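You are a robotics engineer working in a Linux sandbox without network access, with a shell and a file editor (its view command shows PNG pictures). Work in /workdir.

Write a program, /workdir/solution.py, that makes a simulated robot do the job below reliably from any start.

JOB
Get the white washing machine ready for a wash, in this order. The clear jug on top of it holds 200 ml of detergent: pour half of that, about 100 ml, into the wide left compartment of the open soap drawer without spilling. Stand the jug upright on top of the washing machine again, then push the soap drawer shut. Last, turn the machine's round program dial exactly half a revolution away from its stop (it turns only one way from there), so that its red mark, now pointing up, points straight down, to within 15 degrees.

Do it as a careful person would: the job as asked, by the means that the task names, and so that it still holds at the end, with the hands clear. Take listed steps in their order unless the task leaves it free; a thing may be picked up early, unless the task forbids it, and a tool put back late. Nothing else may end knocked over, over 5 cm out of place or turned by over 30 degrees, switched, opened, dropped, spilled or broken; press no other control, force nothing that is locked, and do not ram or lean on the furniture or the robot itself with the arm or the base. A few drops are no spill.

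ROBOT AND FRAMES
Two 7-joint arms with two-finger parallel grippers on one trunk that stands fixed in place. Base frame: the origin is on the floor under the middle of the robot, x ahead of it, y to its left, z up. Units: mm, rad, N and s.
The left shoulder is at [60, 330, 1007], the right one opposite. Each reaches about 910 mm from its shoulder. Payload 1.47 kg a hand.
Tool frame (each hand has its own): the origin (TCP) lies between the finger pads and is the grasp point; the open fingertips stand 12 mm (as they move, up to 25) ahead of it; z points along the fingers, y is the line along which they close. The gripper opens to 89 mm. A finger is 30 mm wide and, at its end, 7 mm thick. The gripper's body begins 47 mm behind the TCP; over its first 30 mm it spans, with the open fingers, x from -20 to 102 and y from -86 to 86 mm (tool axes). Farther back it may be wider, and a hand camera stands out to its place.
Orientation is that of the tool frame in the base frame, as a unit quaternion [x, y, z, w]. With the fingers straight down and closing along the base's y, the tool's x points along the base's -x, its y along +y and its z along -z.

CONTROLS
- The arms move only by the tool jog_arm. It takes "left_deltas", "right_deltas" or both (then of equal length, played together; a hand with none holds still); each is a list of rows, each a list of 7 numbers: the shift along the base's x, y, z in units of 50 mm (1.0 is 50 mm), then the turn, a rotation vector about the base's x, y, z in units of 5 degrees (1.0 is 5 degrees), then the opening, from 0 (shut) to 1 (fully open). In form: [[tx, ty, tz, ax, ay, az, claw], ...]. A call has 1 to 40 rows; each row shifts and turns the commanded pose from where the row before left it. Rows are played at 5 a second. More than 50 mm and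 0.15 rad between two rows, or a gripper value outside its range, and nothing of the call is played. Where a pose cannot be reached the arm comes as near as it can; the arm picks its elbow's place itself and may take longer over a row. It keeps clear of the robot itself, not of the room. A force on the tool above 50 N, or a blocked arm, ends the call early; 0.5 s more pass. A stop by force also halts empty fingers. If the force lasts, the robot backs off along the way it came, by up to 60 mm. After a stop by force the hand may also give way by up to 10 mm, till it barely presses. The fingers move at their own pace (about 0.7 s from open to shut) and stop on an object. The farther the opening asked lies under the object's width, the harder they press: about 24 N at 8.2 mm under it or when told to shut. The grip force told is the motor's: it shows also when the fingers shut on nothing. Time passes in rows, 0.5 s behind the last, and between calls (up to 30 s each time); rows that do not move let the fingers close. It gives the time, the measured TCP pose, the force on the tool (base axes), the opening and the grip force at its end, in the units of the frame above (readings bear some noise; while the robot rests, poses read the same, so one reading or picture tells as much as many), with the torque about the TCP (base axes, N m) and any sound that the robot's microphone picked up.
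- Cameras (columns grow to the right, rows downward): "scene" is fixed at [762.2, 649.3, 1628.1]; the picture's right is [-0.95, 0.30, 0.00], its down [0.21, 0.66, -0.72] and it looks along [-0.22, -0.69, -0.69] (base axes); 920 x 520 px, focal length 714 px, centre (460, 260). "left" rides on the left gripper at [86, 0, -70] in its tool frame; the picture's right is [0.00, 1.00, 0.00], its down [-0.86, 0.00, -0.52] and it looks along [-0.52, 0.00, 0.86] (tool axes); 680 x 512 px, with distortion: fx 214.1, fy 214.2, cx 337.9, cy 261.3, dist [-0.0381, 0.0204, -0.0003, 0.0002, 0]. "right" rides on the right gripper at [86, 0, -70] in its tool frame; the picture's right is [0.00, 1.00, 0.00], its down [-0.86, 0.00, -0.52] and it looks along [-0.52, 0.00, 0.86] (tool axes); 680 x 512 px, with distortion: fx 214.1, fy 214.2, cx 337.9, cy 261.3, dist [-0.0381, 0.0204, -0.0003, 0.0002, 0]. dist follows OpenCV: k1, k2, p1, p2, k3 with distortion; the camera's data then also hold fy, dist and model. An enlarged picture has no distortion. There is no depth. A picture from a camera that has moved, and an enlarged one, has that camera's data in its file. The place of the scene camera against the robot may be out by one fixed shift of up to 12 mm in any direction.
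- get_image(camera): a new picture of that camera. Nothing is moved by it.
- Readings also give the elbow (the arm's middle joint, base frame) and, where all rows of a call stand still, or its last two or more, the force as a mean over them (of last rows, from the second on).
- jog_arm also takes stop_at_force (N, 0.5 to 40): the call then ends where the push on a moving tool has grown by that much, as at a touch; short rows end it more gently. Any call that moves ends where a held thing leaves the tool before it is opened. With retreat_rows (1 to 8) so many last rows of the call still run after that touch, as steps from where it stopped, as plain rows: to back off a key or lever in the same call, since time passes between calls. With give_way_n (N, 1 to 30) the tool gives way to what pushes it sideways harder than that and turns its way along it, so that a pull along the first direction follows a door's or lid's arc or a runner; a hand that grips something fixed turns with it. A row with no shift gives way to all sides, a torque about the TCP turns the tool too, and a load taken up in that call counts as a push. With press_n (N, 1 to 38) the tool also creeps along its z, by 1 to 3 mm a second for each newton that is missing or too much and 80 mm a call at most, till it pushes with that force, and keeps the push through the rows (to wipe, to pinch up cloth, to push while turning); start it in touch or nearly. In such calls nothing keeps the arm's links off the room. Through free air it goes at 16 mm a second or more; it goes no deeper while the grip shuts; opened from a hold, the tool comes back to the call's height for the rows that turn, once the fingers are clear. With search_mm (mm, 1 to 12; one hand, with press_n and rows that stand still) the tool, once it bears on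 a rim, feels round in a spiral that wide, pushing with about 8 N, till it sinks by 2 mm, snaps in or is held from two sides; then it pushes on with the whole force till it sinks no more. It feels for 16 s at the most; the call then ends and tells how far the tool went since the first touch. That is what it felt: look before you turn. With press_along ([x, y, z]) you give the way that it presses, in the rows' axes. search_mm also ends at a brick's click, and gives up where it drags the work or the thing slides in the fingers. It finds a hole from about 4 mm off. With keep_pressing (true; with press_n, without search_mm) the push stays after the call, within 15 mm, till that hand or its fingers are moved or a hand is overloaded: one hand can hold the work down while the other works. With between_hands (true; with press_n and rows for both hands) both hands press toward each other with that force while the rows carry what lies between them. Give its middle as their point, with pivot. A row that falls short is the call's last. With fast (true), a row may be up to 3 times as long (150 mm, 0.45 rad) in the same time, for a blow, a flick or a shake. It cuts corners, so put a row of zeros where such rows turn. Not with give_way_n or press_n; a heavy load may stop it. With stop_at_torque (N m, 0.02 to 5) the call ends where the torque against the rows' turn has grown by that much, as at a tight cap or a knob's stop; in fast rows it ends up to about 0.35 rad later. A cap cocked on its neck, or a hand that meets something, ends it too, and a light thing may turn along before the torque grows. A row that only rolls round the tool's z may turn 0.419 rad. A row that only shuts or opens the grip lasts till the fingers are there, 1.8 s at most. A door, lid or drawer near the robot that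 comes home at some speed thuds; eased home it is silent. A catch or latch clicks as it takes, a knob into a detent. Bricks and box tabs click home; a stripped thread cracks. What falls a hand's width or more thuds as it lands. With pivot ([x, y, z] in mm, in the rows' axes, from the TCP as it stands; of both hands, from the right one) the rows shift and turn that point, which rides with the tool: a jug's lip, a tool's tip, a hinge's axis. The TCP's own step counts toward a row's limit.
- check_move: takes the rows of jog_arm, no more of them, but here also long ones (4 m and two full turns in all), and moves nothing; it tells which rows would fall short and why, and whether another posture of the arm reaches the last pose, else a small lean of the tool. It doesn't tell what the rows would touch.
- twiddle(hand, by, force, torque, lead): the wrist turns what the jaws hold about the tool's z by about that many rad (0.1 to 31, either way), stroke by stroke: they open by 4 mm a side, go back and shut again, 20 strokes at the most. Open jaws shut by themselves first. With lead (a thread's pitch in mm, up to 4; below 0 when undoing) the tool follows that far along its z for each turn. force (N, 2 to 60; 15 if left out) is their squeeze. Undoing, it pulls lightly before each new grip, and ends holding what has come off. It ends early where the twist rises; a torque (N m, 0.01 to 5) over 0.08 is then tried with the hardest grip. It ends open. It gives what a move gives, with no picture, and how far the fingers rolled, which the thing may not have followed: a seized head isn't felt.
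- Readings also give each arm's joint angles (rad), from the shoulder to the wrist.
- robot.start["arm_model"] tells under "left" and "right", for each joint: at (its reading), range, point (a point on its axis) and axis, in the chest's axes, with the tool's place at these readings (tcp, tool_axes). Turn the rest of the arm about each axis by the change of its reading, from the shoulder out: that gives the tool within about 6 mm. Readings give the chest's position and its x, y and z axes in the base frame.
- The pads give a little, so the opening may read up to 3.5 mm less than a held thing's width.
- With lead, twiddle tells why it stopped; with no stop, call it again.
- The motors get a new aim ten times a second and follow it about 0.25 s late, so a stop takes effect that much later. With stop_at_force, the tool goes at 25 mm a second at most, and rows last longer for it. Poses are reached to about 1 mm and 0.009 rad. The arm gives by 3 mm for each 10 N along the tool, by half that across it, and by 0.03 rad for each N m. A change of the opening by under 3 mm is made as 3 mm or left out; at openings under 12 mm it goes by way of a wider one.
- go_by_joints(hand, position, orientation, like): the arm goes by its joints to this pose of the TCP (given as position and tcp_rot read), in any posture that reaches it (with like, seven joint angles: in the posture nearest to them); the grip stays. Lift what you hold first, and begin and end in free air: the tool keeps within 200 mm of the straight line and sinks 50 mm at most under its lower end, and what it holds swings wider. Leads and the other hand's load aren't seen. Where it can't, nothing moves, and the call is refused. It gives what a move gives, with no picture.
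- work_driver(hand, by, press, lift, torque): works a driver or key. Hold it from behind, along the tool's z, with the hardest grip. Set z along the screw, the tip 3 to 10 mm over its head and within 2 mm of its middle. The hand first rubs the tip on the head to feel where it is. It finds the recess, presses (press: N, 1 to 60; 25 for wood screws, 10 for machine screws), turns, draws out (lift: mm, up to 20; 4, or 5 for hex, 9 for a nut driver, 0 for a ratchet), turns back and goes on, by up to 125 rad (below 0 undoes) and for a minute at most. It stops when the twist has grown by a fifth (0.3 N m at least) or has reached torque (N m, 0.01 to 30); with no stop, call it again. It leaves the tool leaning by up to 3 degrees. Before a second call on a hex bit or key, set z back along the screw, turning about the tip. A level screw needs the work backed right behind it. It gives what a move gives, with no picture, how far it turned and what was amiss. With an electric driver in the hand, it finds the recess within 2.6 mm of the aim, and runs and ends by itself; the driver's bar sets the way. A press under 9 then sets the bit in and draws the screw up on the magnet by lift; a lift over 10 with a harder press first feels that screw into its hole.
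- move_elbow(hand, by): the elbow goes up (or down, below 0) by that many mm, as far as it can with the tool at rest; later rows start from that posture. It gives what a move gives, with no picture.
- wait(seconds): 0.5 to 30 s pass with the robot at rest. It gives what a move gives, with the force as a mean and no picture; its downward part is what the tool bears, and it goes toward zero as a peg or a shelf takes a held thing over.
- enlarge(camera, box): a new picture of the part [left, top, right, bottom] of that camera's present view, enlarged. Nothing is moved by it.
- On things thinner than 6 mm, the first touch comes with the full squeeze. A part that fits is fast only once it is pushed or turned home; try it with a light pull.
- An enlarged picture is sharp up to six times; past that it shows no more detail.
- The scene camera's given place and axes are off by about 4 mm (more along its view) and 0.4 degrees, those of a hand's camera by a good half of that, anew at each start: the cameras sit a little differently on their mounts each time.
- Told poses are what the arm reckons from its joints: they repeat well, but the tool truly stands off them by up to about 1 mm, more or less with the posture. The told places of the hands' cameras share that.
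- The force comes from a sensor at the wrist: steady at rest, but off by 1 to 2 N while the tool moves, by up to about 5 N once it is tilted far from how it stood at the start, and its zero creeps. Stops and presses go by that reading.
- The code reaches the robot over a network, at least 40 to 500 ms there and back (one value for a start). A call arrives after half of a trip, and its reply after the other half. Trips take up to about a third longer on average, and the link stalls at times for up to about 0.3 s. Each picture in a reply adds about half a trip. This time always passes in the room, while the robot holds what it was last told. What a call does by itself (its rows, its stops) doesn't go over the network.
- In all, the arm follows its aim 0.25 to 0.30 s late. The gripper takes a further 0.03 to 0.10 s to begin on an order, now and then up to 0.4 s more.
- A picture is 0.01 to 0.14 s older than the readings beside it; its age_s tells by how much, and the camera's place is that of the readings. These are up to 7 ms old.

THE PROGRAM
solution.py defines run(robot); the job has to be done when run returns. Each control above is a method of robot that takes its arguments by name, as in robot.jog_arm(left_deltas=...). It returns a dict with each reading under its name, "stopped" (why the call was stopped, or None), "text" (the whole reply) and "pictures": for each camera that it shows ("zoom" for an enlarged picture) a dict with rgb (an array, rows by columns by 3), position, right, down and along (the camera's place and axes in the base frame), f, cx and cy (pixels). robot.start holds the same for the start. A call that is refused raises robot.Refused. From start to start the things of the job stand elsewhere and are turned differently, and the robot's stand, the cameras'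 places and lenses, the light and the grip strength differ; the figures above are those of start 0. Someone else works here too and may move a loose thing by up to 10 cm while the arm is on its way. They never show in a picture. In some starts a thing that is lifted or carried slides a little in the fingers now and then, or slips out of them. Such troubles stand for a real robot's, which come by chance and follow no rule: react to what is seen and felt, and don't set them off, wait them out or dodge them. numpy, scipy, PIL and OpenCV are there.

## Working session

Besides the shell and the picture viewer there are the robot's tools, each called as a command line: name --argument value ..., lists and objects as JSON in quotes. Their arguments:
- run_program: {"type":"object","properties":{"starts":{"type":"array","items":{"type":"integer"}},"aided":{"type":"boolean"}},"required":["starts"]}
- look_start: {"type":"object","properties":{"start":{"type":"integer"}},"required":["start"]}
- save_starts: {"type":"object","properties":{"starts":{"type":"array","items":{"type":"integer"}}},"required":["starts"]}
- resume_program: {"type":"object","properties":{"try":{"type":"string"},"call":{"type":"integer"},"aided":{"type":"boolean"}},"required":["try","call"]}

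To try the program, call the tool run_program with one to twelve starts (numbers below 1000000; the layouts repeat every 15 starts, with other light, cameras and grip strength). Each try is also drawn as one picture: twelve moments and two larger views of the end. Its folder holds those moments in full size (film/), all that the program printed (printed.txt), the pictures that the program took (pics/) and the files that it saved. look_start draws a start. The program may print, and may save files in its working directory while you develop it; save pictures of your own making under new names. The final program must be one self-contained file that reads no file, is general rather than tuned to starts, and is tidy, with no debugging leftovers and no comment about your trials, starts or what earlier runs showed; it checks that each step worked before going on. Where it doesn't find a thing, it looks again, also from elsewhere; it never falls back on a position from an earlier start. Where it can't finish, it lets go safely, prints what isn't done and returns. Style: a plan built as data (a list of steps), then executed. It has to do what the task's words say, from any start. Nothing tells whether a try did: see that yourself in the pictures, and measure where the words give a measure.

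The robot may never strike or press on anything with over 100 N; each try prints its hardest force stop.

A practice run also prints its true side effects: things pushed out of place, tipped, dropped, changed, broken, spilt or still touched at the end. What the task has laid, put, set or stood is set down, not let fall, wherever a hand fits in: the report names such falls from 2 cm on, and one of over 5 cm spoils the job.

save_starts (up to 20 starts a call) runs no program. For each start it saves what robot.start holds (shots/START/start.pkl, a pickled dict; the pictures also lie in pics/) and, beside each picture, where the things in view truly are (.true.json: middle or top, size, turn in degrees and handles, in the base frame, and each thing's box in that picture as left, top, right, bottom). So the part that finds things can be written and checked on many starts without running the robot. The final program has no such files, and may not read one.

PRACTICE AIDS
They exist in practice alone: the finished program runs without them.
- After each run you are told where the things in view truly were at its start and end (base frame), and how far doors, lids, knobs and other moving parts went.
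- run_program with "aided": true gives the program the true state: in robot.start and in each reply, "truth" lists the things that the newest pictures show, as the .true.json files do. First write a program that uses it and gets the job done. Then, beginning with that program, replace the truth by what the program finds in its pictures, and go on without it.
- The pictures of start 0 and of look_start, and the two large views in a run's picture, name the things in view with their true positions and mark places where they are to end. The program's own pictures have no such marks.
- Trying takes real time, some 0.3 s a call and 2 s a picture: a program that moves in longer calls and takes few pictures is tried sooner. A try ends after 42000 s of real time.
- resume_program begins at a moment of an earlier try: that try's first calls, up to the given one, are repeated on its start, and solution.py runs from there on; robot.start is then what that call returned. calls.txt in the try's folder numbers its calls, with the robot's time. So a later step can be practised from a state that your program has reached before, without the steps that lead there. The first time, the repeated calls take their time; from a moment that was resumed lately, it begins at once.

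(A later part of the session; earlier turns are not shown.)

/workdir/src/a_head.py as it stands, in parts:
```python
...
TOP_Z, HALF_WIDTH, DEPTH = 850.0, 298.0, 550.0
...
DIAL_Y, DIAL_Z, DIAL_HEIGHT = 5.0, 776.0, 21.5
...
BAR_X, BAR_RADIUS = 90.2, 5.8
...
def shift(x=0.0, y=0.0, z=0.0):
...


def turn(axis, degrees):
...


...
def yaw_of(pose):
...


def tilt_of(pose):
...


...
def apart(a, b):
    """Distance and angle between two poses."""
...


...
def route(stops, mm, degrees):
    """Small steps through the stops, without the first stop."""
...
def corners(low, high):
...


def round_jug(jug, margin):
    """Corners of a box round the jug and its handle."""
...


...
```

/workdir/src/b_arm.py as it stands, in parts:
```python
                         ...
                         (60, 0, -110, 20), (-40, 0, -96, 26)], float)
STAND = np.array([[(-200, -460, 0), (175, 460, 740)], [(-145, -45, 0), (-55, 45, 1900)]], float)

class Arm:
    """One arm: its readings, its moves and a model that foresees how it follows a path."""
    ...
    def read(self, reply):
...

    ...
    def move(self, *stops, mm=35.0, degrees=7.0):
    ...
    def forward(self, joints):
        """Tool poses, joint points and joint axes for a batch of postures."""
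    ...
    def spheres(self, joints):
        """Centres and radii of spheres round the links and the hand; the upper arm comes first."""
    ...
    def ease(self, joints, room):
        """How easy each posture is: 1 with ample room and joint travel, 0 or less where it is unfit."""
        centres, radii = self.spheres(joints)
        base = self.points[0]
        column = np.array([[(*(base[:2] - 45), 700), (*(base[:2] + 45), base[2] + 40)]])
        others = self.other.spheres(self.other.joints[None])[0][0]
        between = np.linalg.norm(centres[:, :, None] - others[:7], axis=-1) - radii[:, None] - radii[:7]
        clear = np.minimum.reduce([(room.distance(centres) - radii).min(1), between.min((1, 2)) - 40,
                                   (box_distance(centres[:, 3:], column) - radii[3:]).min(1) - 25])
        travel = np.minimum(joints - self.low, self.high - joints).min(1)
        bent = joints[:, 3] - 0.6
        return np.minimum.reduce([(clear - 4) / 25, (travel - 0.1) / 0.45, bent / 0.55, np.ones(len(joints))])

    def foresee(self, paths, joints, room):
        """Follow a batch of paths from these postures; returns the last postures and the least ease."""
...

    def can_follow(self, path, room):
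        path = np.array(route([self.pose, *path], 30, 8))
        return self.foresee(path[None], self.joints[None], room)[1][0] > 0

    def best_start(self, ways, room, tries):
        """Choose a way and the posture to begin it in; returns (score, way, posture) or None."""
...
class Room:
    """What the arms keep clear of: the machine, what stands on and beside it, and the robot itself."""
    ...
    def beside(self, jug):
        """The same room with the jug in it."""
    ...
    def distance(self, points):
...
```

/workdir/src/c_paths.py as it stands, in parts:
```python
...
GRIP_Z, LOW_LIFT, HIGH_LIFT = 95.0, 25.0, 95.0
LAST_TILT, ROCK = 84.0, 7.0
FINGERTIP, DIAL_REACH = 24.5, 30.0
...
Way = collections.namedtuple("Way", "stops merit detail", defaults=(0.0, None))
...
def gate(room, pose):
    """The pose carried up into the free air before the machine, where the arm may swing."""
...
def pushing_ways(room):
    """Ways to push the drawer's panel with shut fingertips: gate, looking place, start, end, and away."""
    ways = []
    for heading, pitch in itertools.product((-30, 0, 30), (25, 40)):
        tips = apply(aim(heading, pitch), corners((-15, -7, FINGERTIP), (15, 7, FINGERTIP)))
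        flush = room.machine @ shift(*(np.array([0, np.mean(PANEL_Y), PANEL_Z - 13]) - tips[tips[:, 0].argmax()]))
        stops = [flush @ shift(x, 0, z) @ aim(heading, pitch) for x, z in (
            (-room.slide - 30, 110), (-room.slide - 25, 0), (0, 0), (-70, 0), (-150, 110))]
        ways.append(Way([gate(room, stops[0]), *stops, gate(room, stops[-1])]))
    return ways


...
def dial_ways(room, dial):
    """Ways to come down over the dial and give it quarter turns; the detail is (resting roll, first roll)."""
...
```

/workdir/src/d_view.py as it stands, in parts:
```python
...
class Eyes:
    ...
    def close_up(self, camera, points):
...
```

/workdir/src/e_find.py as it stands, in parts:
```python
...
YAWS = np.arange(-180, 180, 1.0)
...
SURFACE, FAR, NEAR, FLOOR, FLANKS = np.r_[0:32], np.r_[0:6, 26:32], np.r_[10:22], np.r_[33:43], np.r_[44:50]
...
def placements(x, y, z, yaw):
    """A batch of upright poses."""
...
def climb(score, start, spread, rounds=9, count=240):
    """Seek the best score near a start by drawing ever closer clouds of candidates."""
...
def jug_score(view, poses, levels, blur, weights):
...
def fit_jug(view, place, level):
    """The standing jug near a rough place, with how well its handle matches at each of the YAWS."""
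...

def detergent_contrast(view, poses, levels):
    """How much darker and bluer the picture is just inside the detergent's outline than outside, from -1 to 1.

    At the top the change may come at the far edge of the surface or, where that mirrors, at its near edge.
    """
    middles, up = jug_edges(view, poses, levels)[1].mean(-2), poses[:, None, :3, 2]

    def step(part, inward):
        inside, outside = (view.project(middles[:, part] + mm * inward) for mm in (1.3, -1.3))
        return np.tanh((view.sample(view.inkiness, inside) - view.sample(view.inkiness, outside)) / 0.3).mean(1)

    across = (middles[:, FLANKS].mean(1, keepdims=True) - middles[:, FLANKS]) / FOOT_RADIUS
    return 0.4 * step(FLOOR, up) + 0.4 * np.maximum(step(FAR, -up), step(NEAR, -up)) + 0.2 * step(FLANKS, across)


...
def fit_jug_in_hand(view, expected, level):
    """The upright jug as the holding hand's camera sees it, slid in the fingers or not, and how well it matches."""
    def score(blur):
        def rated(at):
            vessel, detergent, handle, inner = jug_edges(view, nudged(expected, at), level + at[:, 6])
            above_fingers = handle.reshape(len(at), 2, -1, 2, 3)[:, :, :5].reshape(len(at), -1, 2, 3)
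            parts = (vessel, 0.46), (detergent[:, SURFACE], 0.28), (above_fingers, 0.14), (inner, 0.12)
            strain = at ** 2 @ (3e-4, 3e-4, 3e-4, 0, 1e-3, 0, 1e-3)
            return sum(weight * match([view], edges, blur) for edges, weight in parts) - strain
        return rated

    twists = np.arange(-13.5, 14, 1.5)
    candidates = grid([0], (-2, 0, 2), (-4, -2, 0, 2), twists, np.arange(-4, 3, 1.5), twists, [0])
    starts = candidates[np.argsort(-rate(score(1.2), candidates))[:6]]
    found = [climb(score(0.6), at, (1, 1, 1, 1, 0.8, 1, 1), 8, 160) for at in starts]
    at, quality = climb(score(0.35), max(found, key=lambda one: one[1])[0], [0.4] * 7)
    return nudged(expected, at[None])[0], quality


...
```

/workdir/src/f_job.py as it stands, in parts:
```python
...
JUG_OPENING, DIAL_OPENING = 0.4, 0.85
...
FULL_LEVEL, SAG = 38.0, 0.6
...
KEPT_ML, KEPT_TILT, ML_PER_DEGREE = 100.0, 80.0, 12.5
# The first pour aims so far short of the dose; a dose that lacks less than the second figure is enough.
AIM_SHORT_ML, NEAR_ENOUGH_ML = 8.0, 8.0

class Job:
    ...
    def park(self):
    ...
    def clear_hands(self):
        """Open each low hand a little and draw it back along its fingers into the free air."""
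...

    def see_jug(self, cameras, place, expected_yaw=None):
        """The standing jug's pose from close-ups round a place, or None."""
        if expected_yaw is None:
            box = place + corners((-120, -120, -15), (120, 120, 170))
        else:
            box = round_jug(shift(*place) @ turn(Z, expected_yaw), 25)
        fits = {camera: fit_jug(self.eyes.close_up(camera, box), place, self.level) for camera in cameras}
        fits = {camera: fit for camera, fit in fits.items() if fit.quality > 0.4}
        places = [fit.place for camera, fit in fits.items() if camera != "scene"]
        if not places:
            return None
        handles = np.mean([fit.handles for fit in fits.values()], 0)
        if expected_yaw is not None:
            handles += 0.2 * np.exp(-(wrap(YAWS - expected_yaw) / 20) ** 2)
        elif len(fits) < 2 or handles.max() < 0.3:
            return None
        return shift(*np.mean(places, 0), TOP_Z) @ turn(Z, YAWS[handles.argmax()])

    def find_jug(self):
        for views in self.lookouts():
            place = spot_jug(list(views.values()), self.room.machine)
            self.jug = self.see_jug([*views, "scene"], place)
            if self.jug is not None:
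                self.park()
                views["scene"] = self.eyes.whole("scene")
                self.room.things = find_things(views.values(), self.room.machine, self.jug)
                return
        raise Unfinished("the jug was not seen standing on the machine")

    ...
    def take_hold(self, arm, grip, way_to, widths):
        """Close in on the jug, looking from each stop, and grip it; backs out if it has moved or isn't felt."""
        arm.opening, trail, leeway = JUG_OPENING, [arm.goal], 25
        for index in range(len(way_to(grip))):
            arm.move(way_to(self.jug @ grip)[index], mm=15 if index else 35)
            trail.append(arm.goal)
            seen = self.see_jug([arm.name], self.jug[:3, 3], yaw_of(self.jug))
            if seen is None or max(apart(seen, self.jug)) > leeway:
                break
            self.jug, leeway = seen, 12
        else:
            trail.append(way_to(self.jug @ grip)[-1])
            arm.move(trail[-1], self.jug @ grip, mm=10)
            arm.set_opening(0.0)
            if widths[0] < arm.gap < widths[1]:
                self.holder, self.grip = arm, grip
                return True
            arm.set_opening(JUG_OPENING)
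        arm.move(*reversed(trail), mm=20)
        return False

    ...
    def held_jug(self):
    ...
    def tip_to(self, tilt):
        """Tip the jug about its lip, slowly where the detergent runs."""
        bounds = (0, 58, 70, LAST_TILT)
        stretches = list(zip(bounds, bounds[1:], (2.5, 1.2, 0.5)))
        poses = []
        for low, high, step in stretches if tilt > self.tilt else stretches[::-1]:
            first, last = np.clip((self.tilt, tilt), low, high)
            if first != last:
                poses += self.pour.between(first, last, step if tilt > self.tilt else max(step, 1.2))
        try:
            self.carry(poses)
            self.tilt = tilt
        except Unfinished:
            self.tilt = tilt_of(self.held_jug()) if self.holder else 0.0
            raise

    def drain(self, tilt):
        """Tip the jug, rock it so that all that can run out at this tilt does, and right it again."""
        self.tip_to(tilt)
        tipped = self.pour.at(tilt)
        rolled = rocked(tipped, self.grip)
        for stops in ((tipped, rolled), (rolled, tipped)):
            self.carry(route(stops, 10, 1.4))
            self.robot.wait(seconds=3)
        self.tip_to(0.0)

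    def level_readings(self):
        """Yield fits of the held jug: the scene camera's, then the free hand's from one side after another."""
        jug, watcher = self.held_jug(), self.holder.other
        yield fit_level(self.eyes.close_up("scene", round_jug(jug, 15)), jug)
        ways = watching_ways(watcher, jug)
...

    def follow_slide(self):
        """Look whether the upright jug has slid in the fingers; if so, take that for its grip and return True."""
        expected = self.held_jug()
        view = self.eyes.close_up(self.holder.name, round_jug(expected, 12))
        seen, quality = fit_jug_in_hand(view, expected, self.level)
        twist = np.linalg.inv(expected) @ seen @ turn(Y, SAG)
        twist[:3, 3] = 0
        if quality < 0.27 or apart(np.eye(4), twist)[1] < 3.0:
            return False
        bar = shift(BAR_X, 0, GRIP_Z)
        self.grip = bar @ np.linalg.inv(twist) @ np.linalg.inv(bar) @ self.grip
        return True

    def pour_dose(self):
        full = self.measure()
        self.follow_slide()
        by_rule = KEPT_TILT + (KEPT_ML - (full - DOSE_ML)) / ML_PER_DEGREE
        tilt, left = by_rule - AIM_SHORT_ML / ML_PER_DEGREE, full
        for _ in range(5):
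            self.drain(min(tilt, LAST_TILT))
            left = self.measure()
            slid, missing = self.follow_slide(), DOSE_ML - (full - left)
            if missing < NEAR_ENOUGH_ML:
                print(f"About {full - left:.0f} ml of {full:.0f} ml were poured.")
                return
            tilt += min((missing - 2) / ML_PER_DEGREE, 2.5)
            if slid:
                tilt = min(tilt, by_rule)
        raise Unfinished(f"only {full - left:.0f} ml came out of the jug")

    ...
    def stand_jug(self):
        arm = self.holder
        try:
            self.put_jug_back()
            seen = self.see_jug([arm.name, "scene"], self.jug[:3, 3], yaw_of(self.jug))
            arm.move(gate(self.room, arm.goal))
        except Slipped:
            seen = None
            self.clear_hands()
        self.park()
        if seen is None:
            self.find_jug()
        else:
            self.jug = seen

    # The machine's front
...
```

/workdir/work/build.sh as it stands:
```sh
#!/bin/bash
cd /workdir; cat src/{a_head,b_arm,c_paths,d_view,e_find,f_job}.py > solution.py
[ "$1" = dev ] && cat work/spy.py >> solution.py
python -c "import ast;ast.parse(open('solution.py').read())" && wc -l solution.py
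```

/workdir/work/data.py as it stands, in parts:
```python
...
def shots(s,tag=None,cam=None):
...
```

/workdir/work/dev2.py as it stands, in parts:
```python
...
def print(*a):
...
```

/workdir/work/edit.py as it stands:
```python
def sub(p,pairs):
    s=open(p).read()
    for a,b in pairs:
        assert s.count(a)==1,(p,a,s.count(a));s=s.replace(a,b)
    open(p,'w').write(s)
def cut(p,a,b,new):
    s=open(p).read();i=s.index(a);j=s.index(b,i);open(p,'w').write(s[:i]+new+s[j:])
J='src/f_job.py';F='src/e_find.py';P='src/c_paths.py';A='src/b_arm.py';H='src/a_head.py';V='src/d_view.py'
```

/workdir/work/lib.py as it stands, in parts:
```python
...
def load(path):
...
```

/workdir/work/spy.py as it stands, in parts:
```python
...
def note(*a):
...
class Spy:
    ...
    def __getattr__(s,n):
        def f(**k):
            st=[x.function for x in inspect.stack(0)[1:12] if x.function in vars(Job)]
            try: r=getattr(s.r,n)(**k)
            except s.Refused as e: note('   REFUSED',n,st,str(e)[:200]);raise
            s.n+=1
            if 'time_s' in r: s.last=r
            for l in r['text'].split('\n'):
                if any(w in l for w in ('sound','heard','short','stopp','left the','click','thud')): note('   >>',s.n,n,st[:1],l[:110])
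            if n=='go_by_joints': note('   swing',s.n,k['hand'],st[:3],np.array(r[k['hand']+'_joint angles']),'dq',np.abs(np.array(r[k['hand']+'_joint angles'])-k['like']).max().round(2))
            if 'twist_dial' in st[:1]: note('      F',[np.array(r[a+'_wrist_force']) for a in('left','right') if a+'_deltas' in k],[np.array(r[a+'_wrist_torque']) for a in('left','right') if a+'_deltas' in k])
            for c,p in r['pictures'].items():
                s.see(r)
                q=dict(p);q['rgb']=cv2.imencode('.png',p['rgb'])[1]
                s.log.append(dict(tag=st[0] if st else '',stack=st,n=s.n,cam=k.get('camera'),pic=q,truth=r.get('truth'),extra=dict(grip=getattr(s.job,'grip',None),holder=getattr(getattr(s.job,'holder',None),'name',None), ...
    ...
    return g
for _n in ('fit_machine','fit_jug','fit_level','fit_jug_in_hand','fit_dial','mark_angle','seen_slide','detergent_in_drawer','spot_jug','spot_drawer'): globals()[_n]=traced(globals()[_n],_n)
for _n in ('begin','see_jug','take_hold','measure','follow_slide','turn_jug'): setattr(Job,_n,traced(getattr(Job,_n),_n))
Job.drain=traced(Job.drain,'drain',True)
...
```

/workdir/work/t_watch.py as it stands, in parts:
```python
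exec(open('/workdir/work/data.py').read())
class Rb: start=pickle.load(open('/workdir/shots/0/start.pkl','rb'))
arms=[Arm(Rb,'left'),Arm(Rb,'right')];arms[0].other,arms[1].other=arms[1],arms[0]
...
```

```bash
cd /workdir; cat > /tmp/d.py <<'E'
exec(open('/workdir/work/data.py').read())
from multiprocessing import Pool
def fit2(view,place,level,w,yaw):
    def score(blur):
        return lambda at: (jug_score(view, placements(*at.T[:3], at[:,4]), at[:, 3], blur, w)
                           - 4e-4 * (at[:, 2] - TOP_Z) ** 2-2e-4*(at[:,3]-level)**2)
    at = climb(score(2.5), (*place[:2], TOP_Z, level,yaw), (9, 9, 2, 3,3), 8)[0]
    at = climb(score(1.0), at, (2, 2, 2, 2,2), 7)[0]
    at = climb(score(0.5), at, (0.7, 0.7, 0.7, 0.7,0.7), 7)[0]
    P=placements(*at[None].T[:3],at[4:]);
    return at,[jug_score(view,P,at[3:4],0.8,k)[0] for k in ((1,0,0),(0,1,0),(0,0,1))]
def one(r):
    out=[]
    for v in shots(r,'see_jug'):
        if v.cam=='scene' or not('take_hold' in v.e['stack'] or 'stand_jug' in v.e['stack'][:2]): continue
        x=v.e['extra'];p=x['jug'][:3,3];f=fit_jug(v,p,x['level']);s=f"{r[5:]} {v.e['n']} {(f.place-p[:2]).round(0)} q{f.quality:.2f}"
        for w in ((1,1,0),(1,1,0.7)):
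            at,q=fit2(v,p,x['level'],w,yaw_of(x['jug']));s+=f" | {(at[:2]-p[:2]).round(0)} {np.array(q)}"
        # a jug that was moved: start 60 mm off
        at,q=fit2(v,p+(30,-45,0),x['level'],(1,1,0.7),yaw_of(x['jug']));s+=f" || {(at[:2]-p[:2]).round(0)} {np.array(q)}"
        out.append(s)
    return '\n'.join(out)
for o in Pool(2).map(one,sorted(glob.glob('runs/02[23]_*'))): print(o)
E
OMP_NUM_THREADS=1 python /tmp/d.py
```

```text
022_start15 19 [11. -3.] q0.55 | [11. -2.] [0.62 0.47 0.57] | [11. -3.] [0.61 0.47 0.83] || [ 51. -34.] [0.17 0.14 0.25]
022_start15 21 [-0. -1.] q0.54 | [-0. -0.] [0.49 0.59 0.68] | [-0. -0.] [0.49 0.58 0.73] || [ 37. -29.] [0.12 0.04 0.31]
022_start15 23 [0. 0.] q0.62 | [0. 0.] [0.62 0.62 0.32] | [-0.  0.] [0.62 0.62 0.7 ] || [ 62. -74.] [0.15 0.22 0.28]
022_start15 73 [ 0. -2.] q0.52 | [-0. -2.] [0.58 0.45 0.35] | [ 0. -1.] [0.58 0.45 0.76] || [ 31. -44.] [0.14 0.08 0.23]
022_start18 19 [ 3. -2.] q0.54 | [ 3. -2.] [0.39 0.7  0.07] | [ 3. -2.] [0.38 0.7  0.42] || [ 34. -56.] [-0.01  0.    0.38]
022_start18 41 [ 5. -4.] q0.66 | [ 5. -5.] [0.82 0.5  0.17] | [ 5. -4.] [0.8  0.5  0.64] || [ 5. -4.] [0.8  0.5  0.63]
022_start18 43 [-0.  0.] q0.61 | [-0.  0.] [0.65 0.57 0.47] | [-0. -0.] [0.65 0.57 0.56] || [-0. -0.] [0.65 0.57 0.56]
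022_start18 45 [ 1. -0.] q0.66 | [ 0. -0.] [0.75 0.56 0.52] | [ 1. -1.] [0.75 0.57 0.5 ] || [ 1. -1.] [0.75 0.57 0.5 ]
022_start18 88 [2. 2.] q0.59 | [2. 2.] [0.76 0.42 0.48] | [2. 2.] [0.75 0.41 0.59] || [2. 2.] [0.75 0.41 0.59]
022_start22 19 [ 6. -2.] q0.57 | [ 7. -2.] [0.67 0.47 0.49] | [ 6. -2.] [0.66 0.47 0.59] || [ 6. -2.] [0.66 0.47 0.59]
022_start22 21 [-0.  0.] q0.52 | [-1.  0.] [0.5  0.55 0.47] | [-0.  0.] [0.49 0.56 0.55] || [-0.  0.] [0.49 0.56 0.55]
022_start22 23 [-1.  0.] q0.53 | [-1.  0.] [0.61 0.45 0.18] | [-0.  0.] [0.6  0.45 0.49] || [ 31. -17.] [0.25 0.21 0.04]
022_start22 60 [ 1. -0.] q0.52 | [ 0. -0.] [0.62 0.42 0.14] | [-0. -0.] [0.62 0.42 0.62] || [ 10. -51.] [-0.01  0.09  0.26]
022_start28 19 [7. 7.] q0.65 | [8. 8.] [0.78 0.54 0.05] | [8. 8.] [0.78 0.54 0.38] || [8. 8.] [0.78 0.54 0.39]
022_start28 41 [6. 2.] q0.59 | [6. 3.] [0.66 0.52 0.49] | [5. 2.] [0.63 0.54 0.62] || [ 33. -42.] [0.08 0.09 0.04]
022_start28 43 [-1. -1.] q0.52 | [1. 1.] [0.47 0.57 0.3 ] | [-0. -1.] [0.44 0.6  0.59] || [ 70. -44.] [0.1  0.14 0.02]
022_start28 45 [1. 0.] q0.56 | [ 0. -0.] [0.53 0.59 0.48] | [1. 0.] [0.53 0.6  0.52] || [ 58. -48.] [0.07 0.23 0.08]
022_start28 90 [ 1. -2.] q0.56 | [ 1. -1.] [0.64 0.48 0.54] | [ 0. -2.] [0.63 0.49 0.64] || [ 54. -73.] [ 0.06  0.2  -0.  ]
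023_start31 19 [ 2. -3.] q0.65 | [ 5. -3.] [0.78 0.49 0.4 ] | [ 2. -3.] [0.76 0.51 0.75] || [ 2. -3.] [0.76 0.51 0.75]
023_start31 21 [-1.  0.] q0.66 | [-1.  0.] [0.73 0.59 0.64] | [-1.  0.] [0.72 0.59 0.68] || [-1.  0.] [0.72 0.59 0.68]
023_start31 23 [-0.  0.] q0.69 | [-0.  0.] [0.79 0.6  0.65] | [0. 0.] [0.79 0.6  0.68] || [0. 0.] [0.79 0.6  0.68]
023_start31 80 [1. 2.] q0.63 | [1. 2.] [0.8  0.46 0.42] | [0. 2.] [0.81 0.42 0.83] || [  8. -46.] [0.   0.13 0.34]
023_start32 19 [ 4. -2.] q0.62 | [ 5. -2.] [0.75 0.5  0.42] | [ 5. -2.] [0.75 0.5  0.61] || [ 5. -2.] [0.75 0.5  0.61]
023_start32 21 [0. 1.] q0.62 | [0. 1.] [0.7  0.55 0.65] | [1. 1.] [0.7  0.55 0.66] || [1. 1.] [0.7  0.55 0.66]
023_start32 23 [ 1. -0.] q0.61 | [ 1. -0.] [0.67 0.56 0.52] | [0. 0.] [0.67 0.56 0.58] || [ 1. -0.] [0.66 0.56 0.06]
023_start32 54 [-0.  1.] q0.58 | [-1.  1.] [0.67 0.49 0.58] | [-1.  1.] [0.67 0.49 0.59] || [ 50. -36.] [0.16 0.12 0.23]
023_start34 19 [ 3. -3.] q0.58 | [ 3. -3.] [0.67 0.49 0.35] | [ 3. -2.] [0.65 0.5  0.7 ] || [ 3. -2.] [0.65 0.5  0.7 ]
023_start34 21 [-0.  1.] q0.63 | [-0.  1.] [0.63 0.64 0.2 ] | [-0.  1.] [0.63 0.64 0.66] || [-0.  1.] [0.63 0.64 0.66]
023_start34 23 [ 0. -0.] q0.66 | [ 0. -0.] [0.71 0.6  0.24] | [-0. -0.] [0.71 0.6  0.57] || [-0. -0.] [0.71 0.6  0.57]
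023_start34 54 [1. 0.] q0.57 | [1. 1.] [0.63 0.5  0.35] | [1. 0.] [0.62 0.51 0.69] || [1. 0.] [0.62 0.51 0.69]
023_start35 19 [18.  5.] q0.39 | [10.  4.] [0.47 0.35 0.22] | [6. 3.] [0.49 0.32 0.67] || [ 54. -83.] [0.13 0.15 0.25]
023_start35 34 [18.  6.] q0.35 | [11.  4.] [0.45 0.34 0.39] | [7. 3.] [0.46 0.27 0.66] || [ 36. -83.] [0.14 0.19 0.13]
023_start35 49 [9. 3.] q0.43 | [8. 3.] [0.47 0.39 0.38] | [7. 3.] [0.48 0.37 0.63] || [ 33. -85.] [0.2  0.17 0.12]
023_start35 51 [-2. -1.] q0.55 | [-2. -1.] [0.55 0.56 0.43] | [-2. -1.] [0.55 0.56 0.63] || [  7. -50.] [0.13 0.01 0.24]
023_start35 53 [-1.  0.] q0.54 | [-1.  0.] [0.58 0.5  0.14] | [0. 0.] [0.55 0.52 0.59] || [  1. -58.] [0.14 0.15 0.23]
023_start35 84 [-3.  4.] q0.45 | [-3.  4.] [0.55 0.35 0.69] | [-2.  4.] [0.55 0.34 0.74] || [ 54. -79.] [0.09 0.19 0.29]
023_start36 19 [6. 1.] q0.65 | [6. 1.] [0.75 0.56 0.45] | [6. 1.] [0.74 0.56 0.76] || [103. -36.] [0.2  0.22 0.35]
023_start36 21 [ 0. -0.] q0.61 | [ 0. -0.] [0.6  0.62 0.59] | [ 0. -0.] [0.6  0.62 0.69] || [ 74. -57.] [0.18 0.18 0.2 ]
023_start36 23 [-1. -0.] q0.70 | [-1. -0.] [0.74 0.65 0.2 ] | [-0.  0.] [0.74 0.65 0.59] || [ 83. -61.] [0.18 0.17 0.27]
023_start36 58 [-4.  2.] q0.66 | [-4.  2.] [0.78 0.54 0.68] | [-4.  2.] [0.76 0.53 0.78] || [ 92. -32.] [0.3  0.18 0.33]
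023_start38 19 [ 6. -2.] q0.64 | [ 6. -2.] [0.74 0.53 0.48] | [ 6. -2.] [0.73 0.54 0.76] || [ 44. -45.] [0.06 0.2  0.02]
023_start38 21 [-1.  0.] q0.66 | [-1.  0.] [0.68 0.63 0.52] | [-1.  1.] [0.68 0.63 0.73] || [ 57. -49.] [0.19 0.1  0.09]
023_start38 23 [0. 0.] q0.66 | [0. 0.] [0.67 0.65 0.61] | [0. 1.] [0.68 0.65 0.61] || [ 53. -45.] [0.04 0.3  0.08]
023_start38 68 [ 2. -2.] q0.53 | [ 2. -2.] [0.65 0.41 0.35] | [ 2. -2.] [0.65 0.4  0.79] || [ 55. -60.] [0.14 0.15 0.04]
023_start39 19 [6. 1.] q0.55 | [6. 1.] [0.64 0.46 0.44] | [6. 1.] [0.63 0.47 0.51] || [ 63. -48.] [0.15 0.14 0.31]
023_start39 21 [-0.  0.] q0.58 | [-1.  0.] [0.62 0.53 0.24] | [-0. -0.] [0.61 0.54 0.57] || [ 49. -53.] [0.2  0.04 0.17]
023_start39 23 [ 1. -0.] q0.58 | [1. 0.] [0.62 0.55 0.34] | [1. 0.] [0.62 0.55 0.46] || [ 21. -35.] [0.29 0.15 0.15]
023_start39 58 [-1.  3.] q0.49 | [-1.  3.] [0.59 0.39 0.28] | [-3.  4.] [0.58 0.37 0.56] || [ 61. -54.] [0.1  0.23 0.22]
023_start40 19 [6. 3.] q0.65 | [6. 3.] [0.78 0.52 0.69] | [6. 2.] [0.78 0.53 0.71] || [ 51. -95.] [0.11 0.25 0.16]
023_start40 21 [ 0. -0.] q0.62 | [-0.  0.] [0.66 0.58 0.19] | [ 0. -1.] [0.64 0.59 0.55] || [ 13. -43.] [0.28 0.12 0.2 ]
023_start40 23 [ 1. -0.] q0.68 | [ 0. -0.] [0.73 0.62 0.35] | [ 1. -0.] [0.73 0.62 0.42] || [ 1. -0.] [0.73 0.62 0.42]
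023_start40 54 [1. 4.] q0.58 | [1. 4.] [0.74 0.41 0.19] | [1. 3.] [0.75 0.4  0.71] || [ 27. -54.] [0.2  0.13 0.22]
023_start41 19 [ 6. -7.] q0.64 | [ 6. -7.] [0.72 0.55 0.45] | [ 5. -6.] [0.68 0.55 0.57] || [ 5. -6.] [0.68 0.55 0.58]
023_start41 21 [-1.  2.] q0.60 | [-0.  1.] [0.61 0.59 0.38] | [-1.  2.] [0.6  0.6  0.59] || [-1.  2.] [0.6  0.6  0.05]
023_start41 23 [0. 0.] q0.63 | [0. 0.] [0.7  0.55 0.53] | [0. 1.] [0.7  0.55 0.57] || [0. 1.] [0.7  0.55 0.57]
023_start41 58 [ 1. -1.] q0.61 | [ 0. -1.] [0.75 0.47 0.59] | [-0. -0.] [0.73 0.47 0.66] || [ 20. -43.] [0.25 0.12 0.16]
023_start42 19 [ 6. -3.] q0.57 | [ 6. -3.] [0.64 0.51 0.33] | [ 6. -3.] [0.63 0.51 0.7 ] || [ 81. -57.] [0.16 0.15 0.01]
023_start42 21 [-0. -1.] q0.58 | [-0. -1.] [0.56 0.61 0.69] | [-0. -1.] [0.56 0.61 0.7 ] || [ 76. -47.] [0.13 0.16 0.02]
023_start42 23 [-0.  1.] q0.59 | [-0.  1.] [0.59 0.6  0.42] | [-0.  0.] [0.59 0.59 0.55] || [ 64. -27.] [0.07 0.22 0.01]
023_start42 58 [5. 3.] q0.43 | [4. 2.] [0.48 0.37 0.41] | [ 4. -0.] [0.48 0.35 0.71] || [ 57. -29.] [-0.01  0.2   0.19]
023_start44 19 [ 3. -2.] q0.68 | [ 3. -2.] [0.81 0.55 0.72] | [ 3. -2.] [0.8  0.55 0.73] || [ 3. -2.] [0.8  0.55 0.73]
023_start44 21 [-1. -0.] q0.61 | [-1. -0.] [0.63 0.58 0.37] | [-0. -1.] [0.63 0.59 0.75] || [-0. -1.] [0.63 0.59 0.75]
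023_start44 23 [ 1. -0.] q0.64 | [ 1. -0.] [0.75 0.53 0.67] | [ 1. -0.] [0.75 0.53 0.7 ] || [ 1. -0.] [0.75 0.53 0.7 ]
023_start44 58 [-1.  1.] q0.68 | [-1.  1.] [0.81 0.54 0.14] | [-1.  1.] [0.81 0.54 0.7 ] || [ 11. -44.] [-0.03  0.09  0.34]
023_start45 19 [ 7. -1.] q0.51 | [ 6. -1.] [0.52 0.49 0.53] | [ 6. -1.] [0.53 0.46 0.77] || [ 46. -33.] [0.15 0.14 0.26]
023_start45 21 [-1. -1.] q0.51 | [-1. -1.] [0.41 0.6  0.62] | [-1. -1.] [0.41 0.6  0.64] || [ 38. -28.] [0.09 0.03 0.27]
023_start45 23 [1. 0.] q0.57 | [1. 0.] [0.55 0.59 0.58] | [ 0. -0.] [0.55 0.58 0.64] || [ 63. -74.] [0.12 0.16 0.28]
023_start45 58 [-2.  1.] q0.51 | [-3.  1.] [0.55 0.47 0.78] | [-3.  1.] [0.55 0.46 0.81] || [ 38. -31.] [0.16 0.07 0.3 ]
```

```bash
cd /workdir; cat > /tmp/e.py <<'E'
exec(open('/workdir/work/edit.py').read())
sub(A,[('''        others = self.other.spheres(self.other.joints[None])[0][0]
        between = np.linalg.norm(centres[:, :, None] - others[:7], axis=-1) - radii[:, None] - radii[:7]
        clear = np.minimum.reduce([(room.distance(centres) - radii).min(1), between.min((1, 2)) - 40,
''','''        others = np.vstack([self.other.points[0], self.other.spheres(self.other.joints[None])[0][0, :7]])
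        between = np.linalg.norm(centres[:, :, None] - others, axis=-1) - radii[:, None] - OTHER_ARM_RADII
        clear = np.minimum.reduce([(room.distance(centres) - radii).min(1), between.min((1, 2)),
'''),
('''STAND = np''','''# The berth that is given to the other arm, from its shoulder to its hand.
OTHER_ARM_RADII = np.array([140, 175, 145, 125, 105, 125, 100, 95], float)
STAND = np'''),
('''    def can_follow(self, path, room):
        path = np.array(route([self.pose, *path], 30, 8))
        return self.foresee(path[None], self.joints[None], room)[1][0] > 0
''','''    def can_follow(self, stops, room):
        """Whether the arm gets through the stops from where it is, by the model and by the robot's own check."""
        path = np.array(route([self.pose, *stops], 30, 8))
        if self.foresee(path[None], self.joints[None], room)[1][0] <= 0:
            return False
        rows = self.rows(stops[::-1][::len(stops) // 41 + 1][::-1])
        return "short" not in self.robot.check_move(**{self.name + "_deltas": rows})["text"]
''')])
sub(P,[('''itertools.product((-30, 0, 30), (25, 40))''','''itertools.product((-30, 0, 30), (25, 40, 55))'''),
('''        ways.append(Way([gate(room, stops[0]), *stops, gate(room, stops[-1])]))
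''','''        ways.append(Way([gate(room, stops[0]), *stops, gate(room, stops[-1])], -0.15 * (pitch > 45)))
'''),
("LAST_TILT, ROCK = 84.0, 7.0","DRY_TILT, LAST_TILT, ROCK = 68.0, 84.0, 7.0")])
sub(F,[('''def detergent_contrast(''','''def refit_jug(view, jug, level):
    """The standing jug near a known pose, handle and all: its pose, and how well it matches."""
    def score(blur):
        return lambda at: (jug_score(view, placements(*at.T[:4]), at[:, 4], blur, (1, 1, 0.7))
                           - 4e-4 * (at[:, 2] - TOP_Z) ** 2 - 2e-4 * (at[:, 4] - level) ** 2)

    at = climb(score(2.5), (*jug[:3, 3], yaw_of(jug), level), (9, 9, 2, 3, 3), 8)[0]
    at = climb(score(1.0), at, [2] * 5, 7)[0]
    at = climb(score(0.5), at, [0.7] * 5, 7)[0]
    return shift(*at[:2], TOP_Z) @ turn(Z, at[3]), score(0.8)(at[None])[0]


def detergent_contrast('''),
('''    """The upright jug as the holding hand's camera sees it, slid in the fingers or not, and how well it matches."""
    def score''','''    """The jug as the holding hand's camera sees it, slid in the fingers or not, and how well it matches."""
    weights = np.array([0.46, 0.28 * (tilt_of(expected) < 20), 0.14, 0.12])

    def score'''),
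('''            parts = (vessel, 0.46), (detergent[:, SURFACE], 0.28), (above_fingers, 0.14), (inner, 0.12)
''','''            parts = zip((vessel, detergent[:, SURFACE], above_fingers, inner), weights / weights.sum())
''')])
cut(J,"    def see_jug(","    def find_jug(",'''    def see_jug(self, cameras, place):
        """The standing jug's pose from close-ups round a rough place, or None."""
        box = place + corners((-120, -120, -15), (120, 120, 170))
        fits = {camera: fit_jug(self.eyes.close_up(camera, box), place, self.level) for camera in cameras}
        fits = {camera: fit for camera, fit in fits.items() if fit.quality > 0.4}
        if len(fits) < 2:
            return None
        handles = np.mean([fit.handles for fit in fits.values()], 0)
        place = np.mean([fit.place for camera, fit in fits.items() if camera != "scene"], 0)
        return shift(*place, TOP_Z) @ turn(Z, YAWS[handles.argmax()]) if handles.max() > 0.3 else None

    def still_there(self, arm, leeway):
        """Look at the jug from a hand that is near it; returns whether it stands about where it did."""
        seen, quality = refit_jug(self.eyes.close_up(arm.name, round_jug(self.jug, 25)), self.jug, self.level)
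        if quality < 0.35 or max(apart(seen, self.jug)) > leeway:
            return False
        self.jug = seen
        return True

''')
sub(J,[('''        arm.opening, trail, leeway = JUG_OPENING, [arm.goal], 25
''','''        arm.opening, trail = JUG_OPENING, [arm.goal]
'''),
('''            seen = self.see_jug([arm.name], self.jug[:3, 3], yaw_of(self.jug))
            if seen is None or max(apart(seen, self.jug)) > leeway:
                break
            self.jug, leeway = seen, 12
''','''            if not self.still_there(arm, 12 if index else 25):
                break
'''),
('''            seen = self.see_jug([arm.name, "scene"], self.jug[:3, 3], yaw_of(self.jug))
            arm.move(gate(self.room, arm.goal))
        except Slipped:
            seen = None
            self.clear_hands()
        self.park()
        if seen is None:
            self.find_jug()
        else:
            self.jug = seen
''','''            stands = self.still_there(arm, 25)
            arm.move(gate(self.room, arm.goal))
        except Slipped:
            stands = False
            self.clear_hands()
        self.park()
        if not stands:
            self.find_jug()
'''),
("        bounds = (0, 58, 70, LAST_TILT)","        bounds = (0, 58, DRY_TILT, LAST_TILT)"),
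('''        """Tip the jug, rock it so that all that can run out at this tilt does, and right it again."""
        self.tip_to(tilt)
''','''        """Tip the jug, rock it so that all that can run out at this tilt does, and right it again.

        A jug that has slid in the fingers on the way would tip too far, so it is righted and looked at first.
        """
        self.tip_to(DRY_TILT)
        for _ in range(2):
            if self.slide_in_hand() is None:
                break
            self.tip_to(0.0)
            self.follow_slide()
            self.tip_to(DRY_TILT)
        self.tip_to(tilt)
'''),
("AIM_SHORT_ML, NEAR_ENOUGH_ML = 8.0, 8.0","AIM_SHORT_ML, NEAR_ENOUGH_ML = 21.0, 8.0"),
("min((missing - 2) / ML_PER_DEGREE, 2.5)","min((missing - 4) / ML_PER_DEGREE, 2.5)"),
])
cut(J,"    def follow_slide(","    def pour_dose(",'''    def slide_in_hand(self):
        """The turn by which the jug has slid in the fingers, or None."""
        expected = self.held_jug()
        view = self.eyes.close_up(self.holder.name, round_jug(expected, 12))
        seen, quality = fit_jug_in_hand(view, expected, self.level)
        twist = np.linalg.inv(expected) @ seen @ turn(Y, SAG)
        twist[:3, 3] = 0
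        return twist if quality > 0.27 and apart(np.eye(4), twist)[1] > 3.0 else None

    def follow_slide(self):
        """Look whether the upright jug has slid in the fingers; if so, take that for its grip and return True."""
        twist, bar = self.slide_in_hand(), shift(BAR_X, 0, GRIP_Z)
        if twist is not None:
            self.grip = bar @ np.linalg.inv(twist) @ np.linalg.inv(bar) @ self.grip
        return twist is not None

''')
sub('work/spy.py',[("'fit_machine','fit_jug',","'fit_machine','fit_jug','refit_jug',"),
("'begin','see_jug',","'begin','see_jug','still_there',"),
("            if n=='go_by_joints'","            if n=='jog_arm' and 'drain' in st and s.job.holder: note('      tilt',st[:2],round(tilt_of((lambda a:shift(*r[a+'_position'])@np.block([[Rotation.from_quat(r[a+'_tcp_rot']).as_matrix(),np.zeros((3,1))],[np.zeros((1,3)),1]]))(s.job.holder.name)@np.linalg.inv(s.job.grip)),2),np.array(r[s.job.holder.name+'_joint angles']),r['time_s'])\n            if n=='go_by_joints'"),
("l[:110]","l[:260]")])
E
python /tmp/e.py && work/build.sh dev
cat > work/t_push.py <<'E'
exec(open('/workdir/work/data.py').read())
class Rb: start=pickle.load(open('/workdir/shots/0/start.pkl','rb'))
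arms=[Arm(Rb,'left'),Arm(Rb,'right')];arms[0].other,arms[1].other=arms[1],arms[0]
def put(a,q): a.joints=q;a.pose=a.forward(q[None])[0][0]
for PK in (np.array([-0.216,-0.949,-0.269,2.105,-0.239,1.953,1.098]),np.array([-1.1,-0.88,0.07,2.12,0.06,1.89,0.53])):
  for xf in (516,566,616):
    for ym in (-150,-100,-50):
        for a in arms: put(a,PK)
        op=Room(shift(xf,ym),160,[[(285,-298,0),(550,298,1160)]]);sh=Room(op.machine,0,op.things).beside(shift(xf+90,ym+110,850)@turn(Z,150))
        W=pushing_ways(op);o=[]
        for a in arms:
            r=a.best_start(W,sh,40);o.append(r and (round(r[0],2),[i for i,w in enumerate(W) if w is r[1]][0]))
        D=dial_ways(sh,op.machine@shift(0,DIAL_Y,DIAL_Z))
        for a in arms:
            r=a.best_start(D,sh,100);o.append(r and (round(r[0],2),r[1].detail))
        print(xf,ym,*[str(x).replace('np.float64','').replace('np.int64','') for x in o])
E
OMP_NUM_THREADS=1 python work/t_push.py > /tmp/p.txt & OMP_NUM_THREADS=1 python work/t_watch.py "range(15)"; wait; cat /tmp/p.txt
```

```text
1425 solution.py
516 -150 ((0.25), 3) ((0.25), 3) ((0.61), ((0), 0)) ((0.59), ((-15), -105))
516 -100 ((0.25), 3) ((0.25), 3) ((0.61), ((0), 0)) ((0.61), ((-15), -105))
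516 -50 None None ((0.61), ((0), 0)) ((0.61), ((-15), -105))
566 -150 ((0.25), 3) ((0.25), 3) ((0.86), ((0), 0)) ((0.62), ((-15), -105))
566 -100 ((0.26), 3) ((0.25), 3) ((0.78), ((0), 0)) ((0.74), ((-15), -105))
566 -50 ((0.14), 3) ((0.24), 3) ((0.77), ((0), 0)) ((0.8), ((-15), -105))
616 -150 ((0.25), 3) ((0.25), 3) ((0.86), ((0), 0)) ((0.6), ((-15), -105))
616 -100 ((0.25), 3) ((0.25), 3) ((0.83), ((0), 0)) ((0.73), ((-15), -105))
616 -50 ((0.26), 3) ((0.24), 3) ((0.76), ((0), 0)) ((0.82), ((-15), -105))
516 -150 ((0.23), 3) None None ((0.56), ((-15), -105))
516 -100 ((0.23), 3) None ((0.59), ((0), 0)) ((0.59), ((-15), -105))
516 -50 None None ((0.59), ((0), 0)) ((0.59), ((-15), -105))
566 -150 ((0.22), 3) None ((0.84), ((0), 0)) ((0.59), ((-15), -105))
566 -100 ((0.23), 3) None ((0.76), ((0), 0)) ((0.71), ((-15), -105))
566 -50 ((0.15), 3) None ((0.75), ((0), 0)) ((0.78), ((-15), -105))
616 -150 ((0.22), 3) ((0.23), 3) ((0.84), ((0), 0)) ((0.61), ((0), -70))
616 -100 ((0.23), 3) None ((0.81), ((0), 0)) ((0.71), ((0), -45))
616 -50 ((0.23), 3) None ((0.75), ((0), 0)) ((0.79), ((-15), -105))Traceback (most recent call last):
  File "/workdir/work/t_watch.py", line 18, in <module>
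    ok=a.can_follow([p@grip for p in pour.between(0,LAST_TILT,8)],room)
  File "/workdir/src/b_arm.py", line 141, in can_follow
    return "short" not in self.robot.check_move(**{self.name + "_deltas": rows})["text"]
                          ^^^^^^^^^^^^^^^^^^^^^
AttributeError: type object 'Rb' has no attribute 'check_move'
```

```bash
cd /workdir; sed -i 's/^class Rb: start=\(.*\)$/class Rb:\n    start=\1\n    check_move=staticmethod(lambda **k:dict(text=""))/' work/t_watch.py; cat > /tmp/f.py <<'E'
exec(open('/workdir/work/t_push.py').read().split('for PK')[0])
PK=np.array([-0.216,-0.949,-0.269,2.105,-0.239,1.953,1.098])
for a in arms: put(a,PK)
for xf,ym,jx in ((516,-50,90),(516,-50,170),(516,-150,90),(616,-100,68)):
    op=Room(shift(xf,ym),160,[[(285,-298,0),(550,298,1160)]]);sh=Room(op.machine,0,op.things).beside(shift(xf+jx,ym+110,850)@turn(Z,150))
    for i,w in enumerate(pushing_ways(op)):
        P=np.array(route([w.stops[0],*w.stops],30,8));c=HAND_SPHERES[:,:3]@P[:,:3,:3].transpose(0,2,1)+P[:,None,:3,3]
        d=sh.distance(c)-HAND_SPHERES[:,3];k=np.unravel_index(d.argmin(),d.shape)
        print(xf,ym,jx,i,'hand clear',d.min().round(),'sphere',k[1],P[k[0],:3,3].round(),[ (r:=a.best_start([w],sh,40)) and round(float(r[0]),2) for a in arms])
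E
OMP_NUM_THREADS=1 python /tmp/f.py > /tmp/p.txt & OMP_NUM_THREADS=1 python work/t_watch.py "range(15)"; wait; cat /tmp/p.txt
```

```text
0 right 0.57 180 2.6 watch 120 1.7 0.78 bearing 80 dist 260 rise 6 up [1. 0. 0.] True 0.9
1 left 0.61 90 2.0 watch 126 1.69 0.78 bearing -80 dist 260 rise 6 up [ 1. -0.  0.] True 1.0
2 left 0.6 180 1.7 watch 96 1.68 0.78 bearing -60 dist 260 rise 6 up [1.  0.3 0. ] True 0.7
3 none
4 left 0.25 115 1.0 watch 99 1.68 0.78 bearing -60 dist 260 rise 6 up [1.  0.3 0. ] True 0.8
5 right 0.57 180 2.4 watch 120 1.7 0.78 bearing 80 dist 260 rise 6 up [1. 0. 0.] True 0.8
6 right 0.57 180 2.5 watch 120 1.7 0.78 bearing 80 dist 260 rise 6 up [1. 0. 0.] True 0.8
7 left 0.6 180 1.9 watch 96 1.68 0.78 bearing -60 dist 260 rise 6 up [1.  0.3 0. ] True 0.6
8 right 0.47 270 1.7 watch 126 1.7 0.78 bearing 80 dist 260 rise 6 up [1. 0. 0.] True 0.9
9 left 0.55 90 1.8 watch 126 1.69 0.78 bearing -80 dist 260 rise 6 up [ 1. -0.  0.] True 1.0
10 left 0.6 90 1.7 watch 126 1.69 0.78 bearing -80 dist 260 rise 6 up [ 1. -0.  0.] True 1.0
11 left 0.55 180 1.7 watch 96 1.68 0.78 bearing -60 dist 260 rise 6 up [1.  0.3 0. ] True 0.7
12 right 0.28 290 1.7 watch 126 1.7 0.78 bearing 80 dist 260 rise 6 up [1. 0. 0.] True 0.9
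13 right -0.09 290 1.1 watch 126 1.7 0.78 bearing 80 dist 260 rise 6 up [1. 0. 0.] True 1.0
14 left 0.6 180 1.7 watch 96 1.68 0.78 bearing -60 dist 260 rise 6 up [1.  0.3 0. ] True 0.7
516 -50 90 0 hand clear 3.0 sphere 7 [488. 148. 803.] [None, None]
516 -50 90 1 hand clear -23.0 sphere 7 [488. 148. 810.] [None, None]
516 -50 90 2 hand clear -28.0 sphere 7 [490. 147. 817.] [None, None]
516 -50 90 3 hand clear 7.0 sphere 7 [487. 133. 803.] [0.01, None]
516 -50 90 4 hand clear -23.0 sphere 7 [488. 133. 810.] [None, None]
516 -50 90 5 hand clear -28.0 sphere 7 [490. 133. 817.] [None, None]
516 -50 90 6 hand clear 2.0 sphere 7 [488. 132. 803.] [None, None]
516 -50 90 7 hand clear -23.0 sphere 7 [488. 132. 810.] [None, None]
516 -50 90 8 hand clear -28.0 sphere 7 [490. 133. 817.] [None, None]
516 -50 170 0 hand clear 31.0 sphere 6 [488. 148. 803.] [None, None]
516 -50 170 1 hand clear 23.0 sphere 6 [488. 148. 810.] [None, None]
516 -50 170 2 hand clear 15.0 sphere 6 [490. 147. 817.] [None, None]
516 -50 170 3 hand clear 45.0 sphere 9 [302. 133. 803.] [0.01, None]
516 -50 170 4 hand clear 50.0 sphere 4 [488. 133. 810.] [0.35, 0.15]
516 -50 170 5 hand clear 26.0 sphere 7 [490. 133. 817.] [0.35, 0.7]
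516 -50 170 6 hand clear 31.0 sphere 5 [488. 132. 803.] [0.49, 0.75]
516 -50 170 7 hand clear 23.0 sphere 5 [488. 132. 810.] [0.75, 0.8]
516 -50 170 8 hand clear 15.0 sphere 5 [490. 133. 817.] [0.48, 0.45]
516 -150 90 0 hand clear 3.0 sphere 7 [488.  48. 803.] [None, None]
516 -150 90 1 hand clear -23.0 sphere 7 [488.  48. 810.] [None, None]
516 -150 90 2 hand clear -28.0 sphere 7 [490.  47. 817.] [None, None]
516 -150 90 3 hand clear 7.0 sphere 7 [487.  33. 803.] [0.25, 0.25]
516 -150 90 4 hand clear -23.0 sphere 7 [488.  33. 810.] [None, None]
516 -150 90 5 hand clear -28.0 sphere 7 [490.  33. 817.] [None, None]
516 -150 90 6 hand clear 2.0 sphere 7 [488.  32. 803.] [None, None]
516 -150 90 7 hand clear -23.0 sphere 7 [488.  32. 810.] [None, None]
516 -150 90 8 hand clear -28.0 sphere 7 [490.  33. 817.] [None, None]
616 -100 68 0 hand clear -18.0 sphere 7 [588.  98. 803.] [None, None]
616 -100 68 1 hand clear -28.0 sphere 7 [588.  98. 810.] [None, None]
616 -100 68 2 hand clear -28.0 sphere 7 [563.  97. 817.] [None, None]
616 -100 68 3 hand clear -15.0 sphere 7 [587.  83. 803.] [None, None]
616 -100 68 4 hand clear -28.0 sphere 7 [588.  83. 810.] [None, None]
616 -100 68 5 hand clear -28.0 sphere 7 [563.  83. 817.] [None, None]
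616 -100 68 6 hand clear -20.0 sphere 7 [588.  82. 803.] [None, None]
616 -100 68 7 hand clear -28.0 sphere 7 [588.  82. 810.] [None, None]
616 -100 68 8 hand clear -28.0 sphere 7 [563.  83. 817.] [None, None]
```

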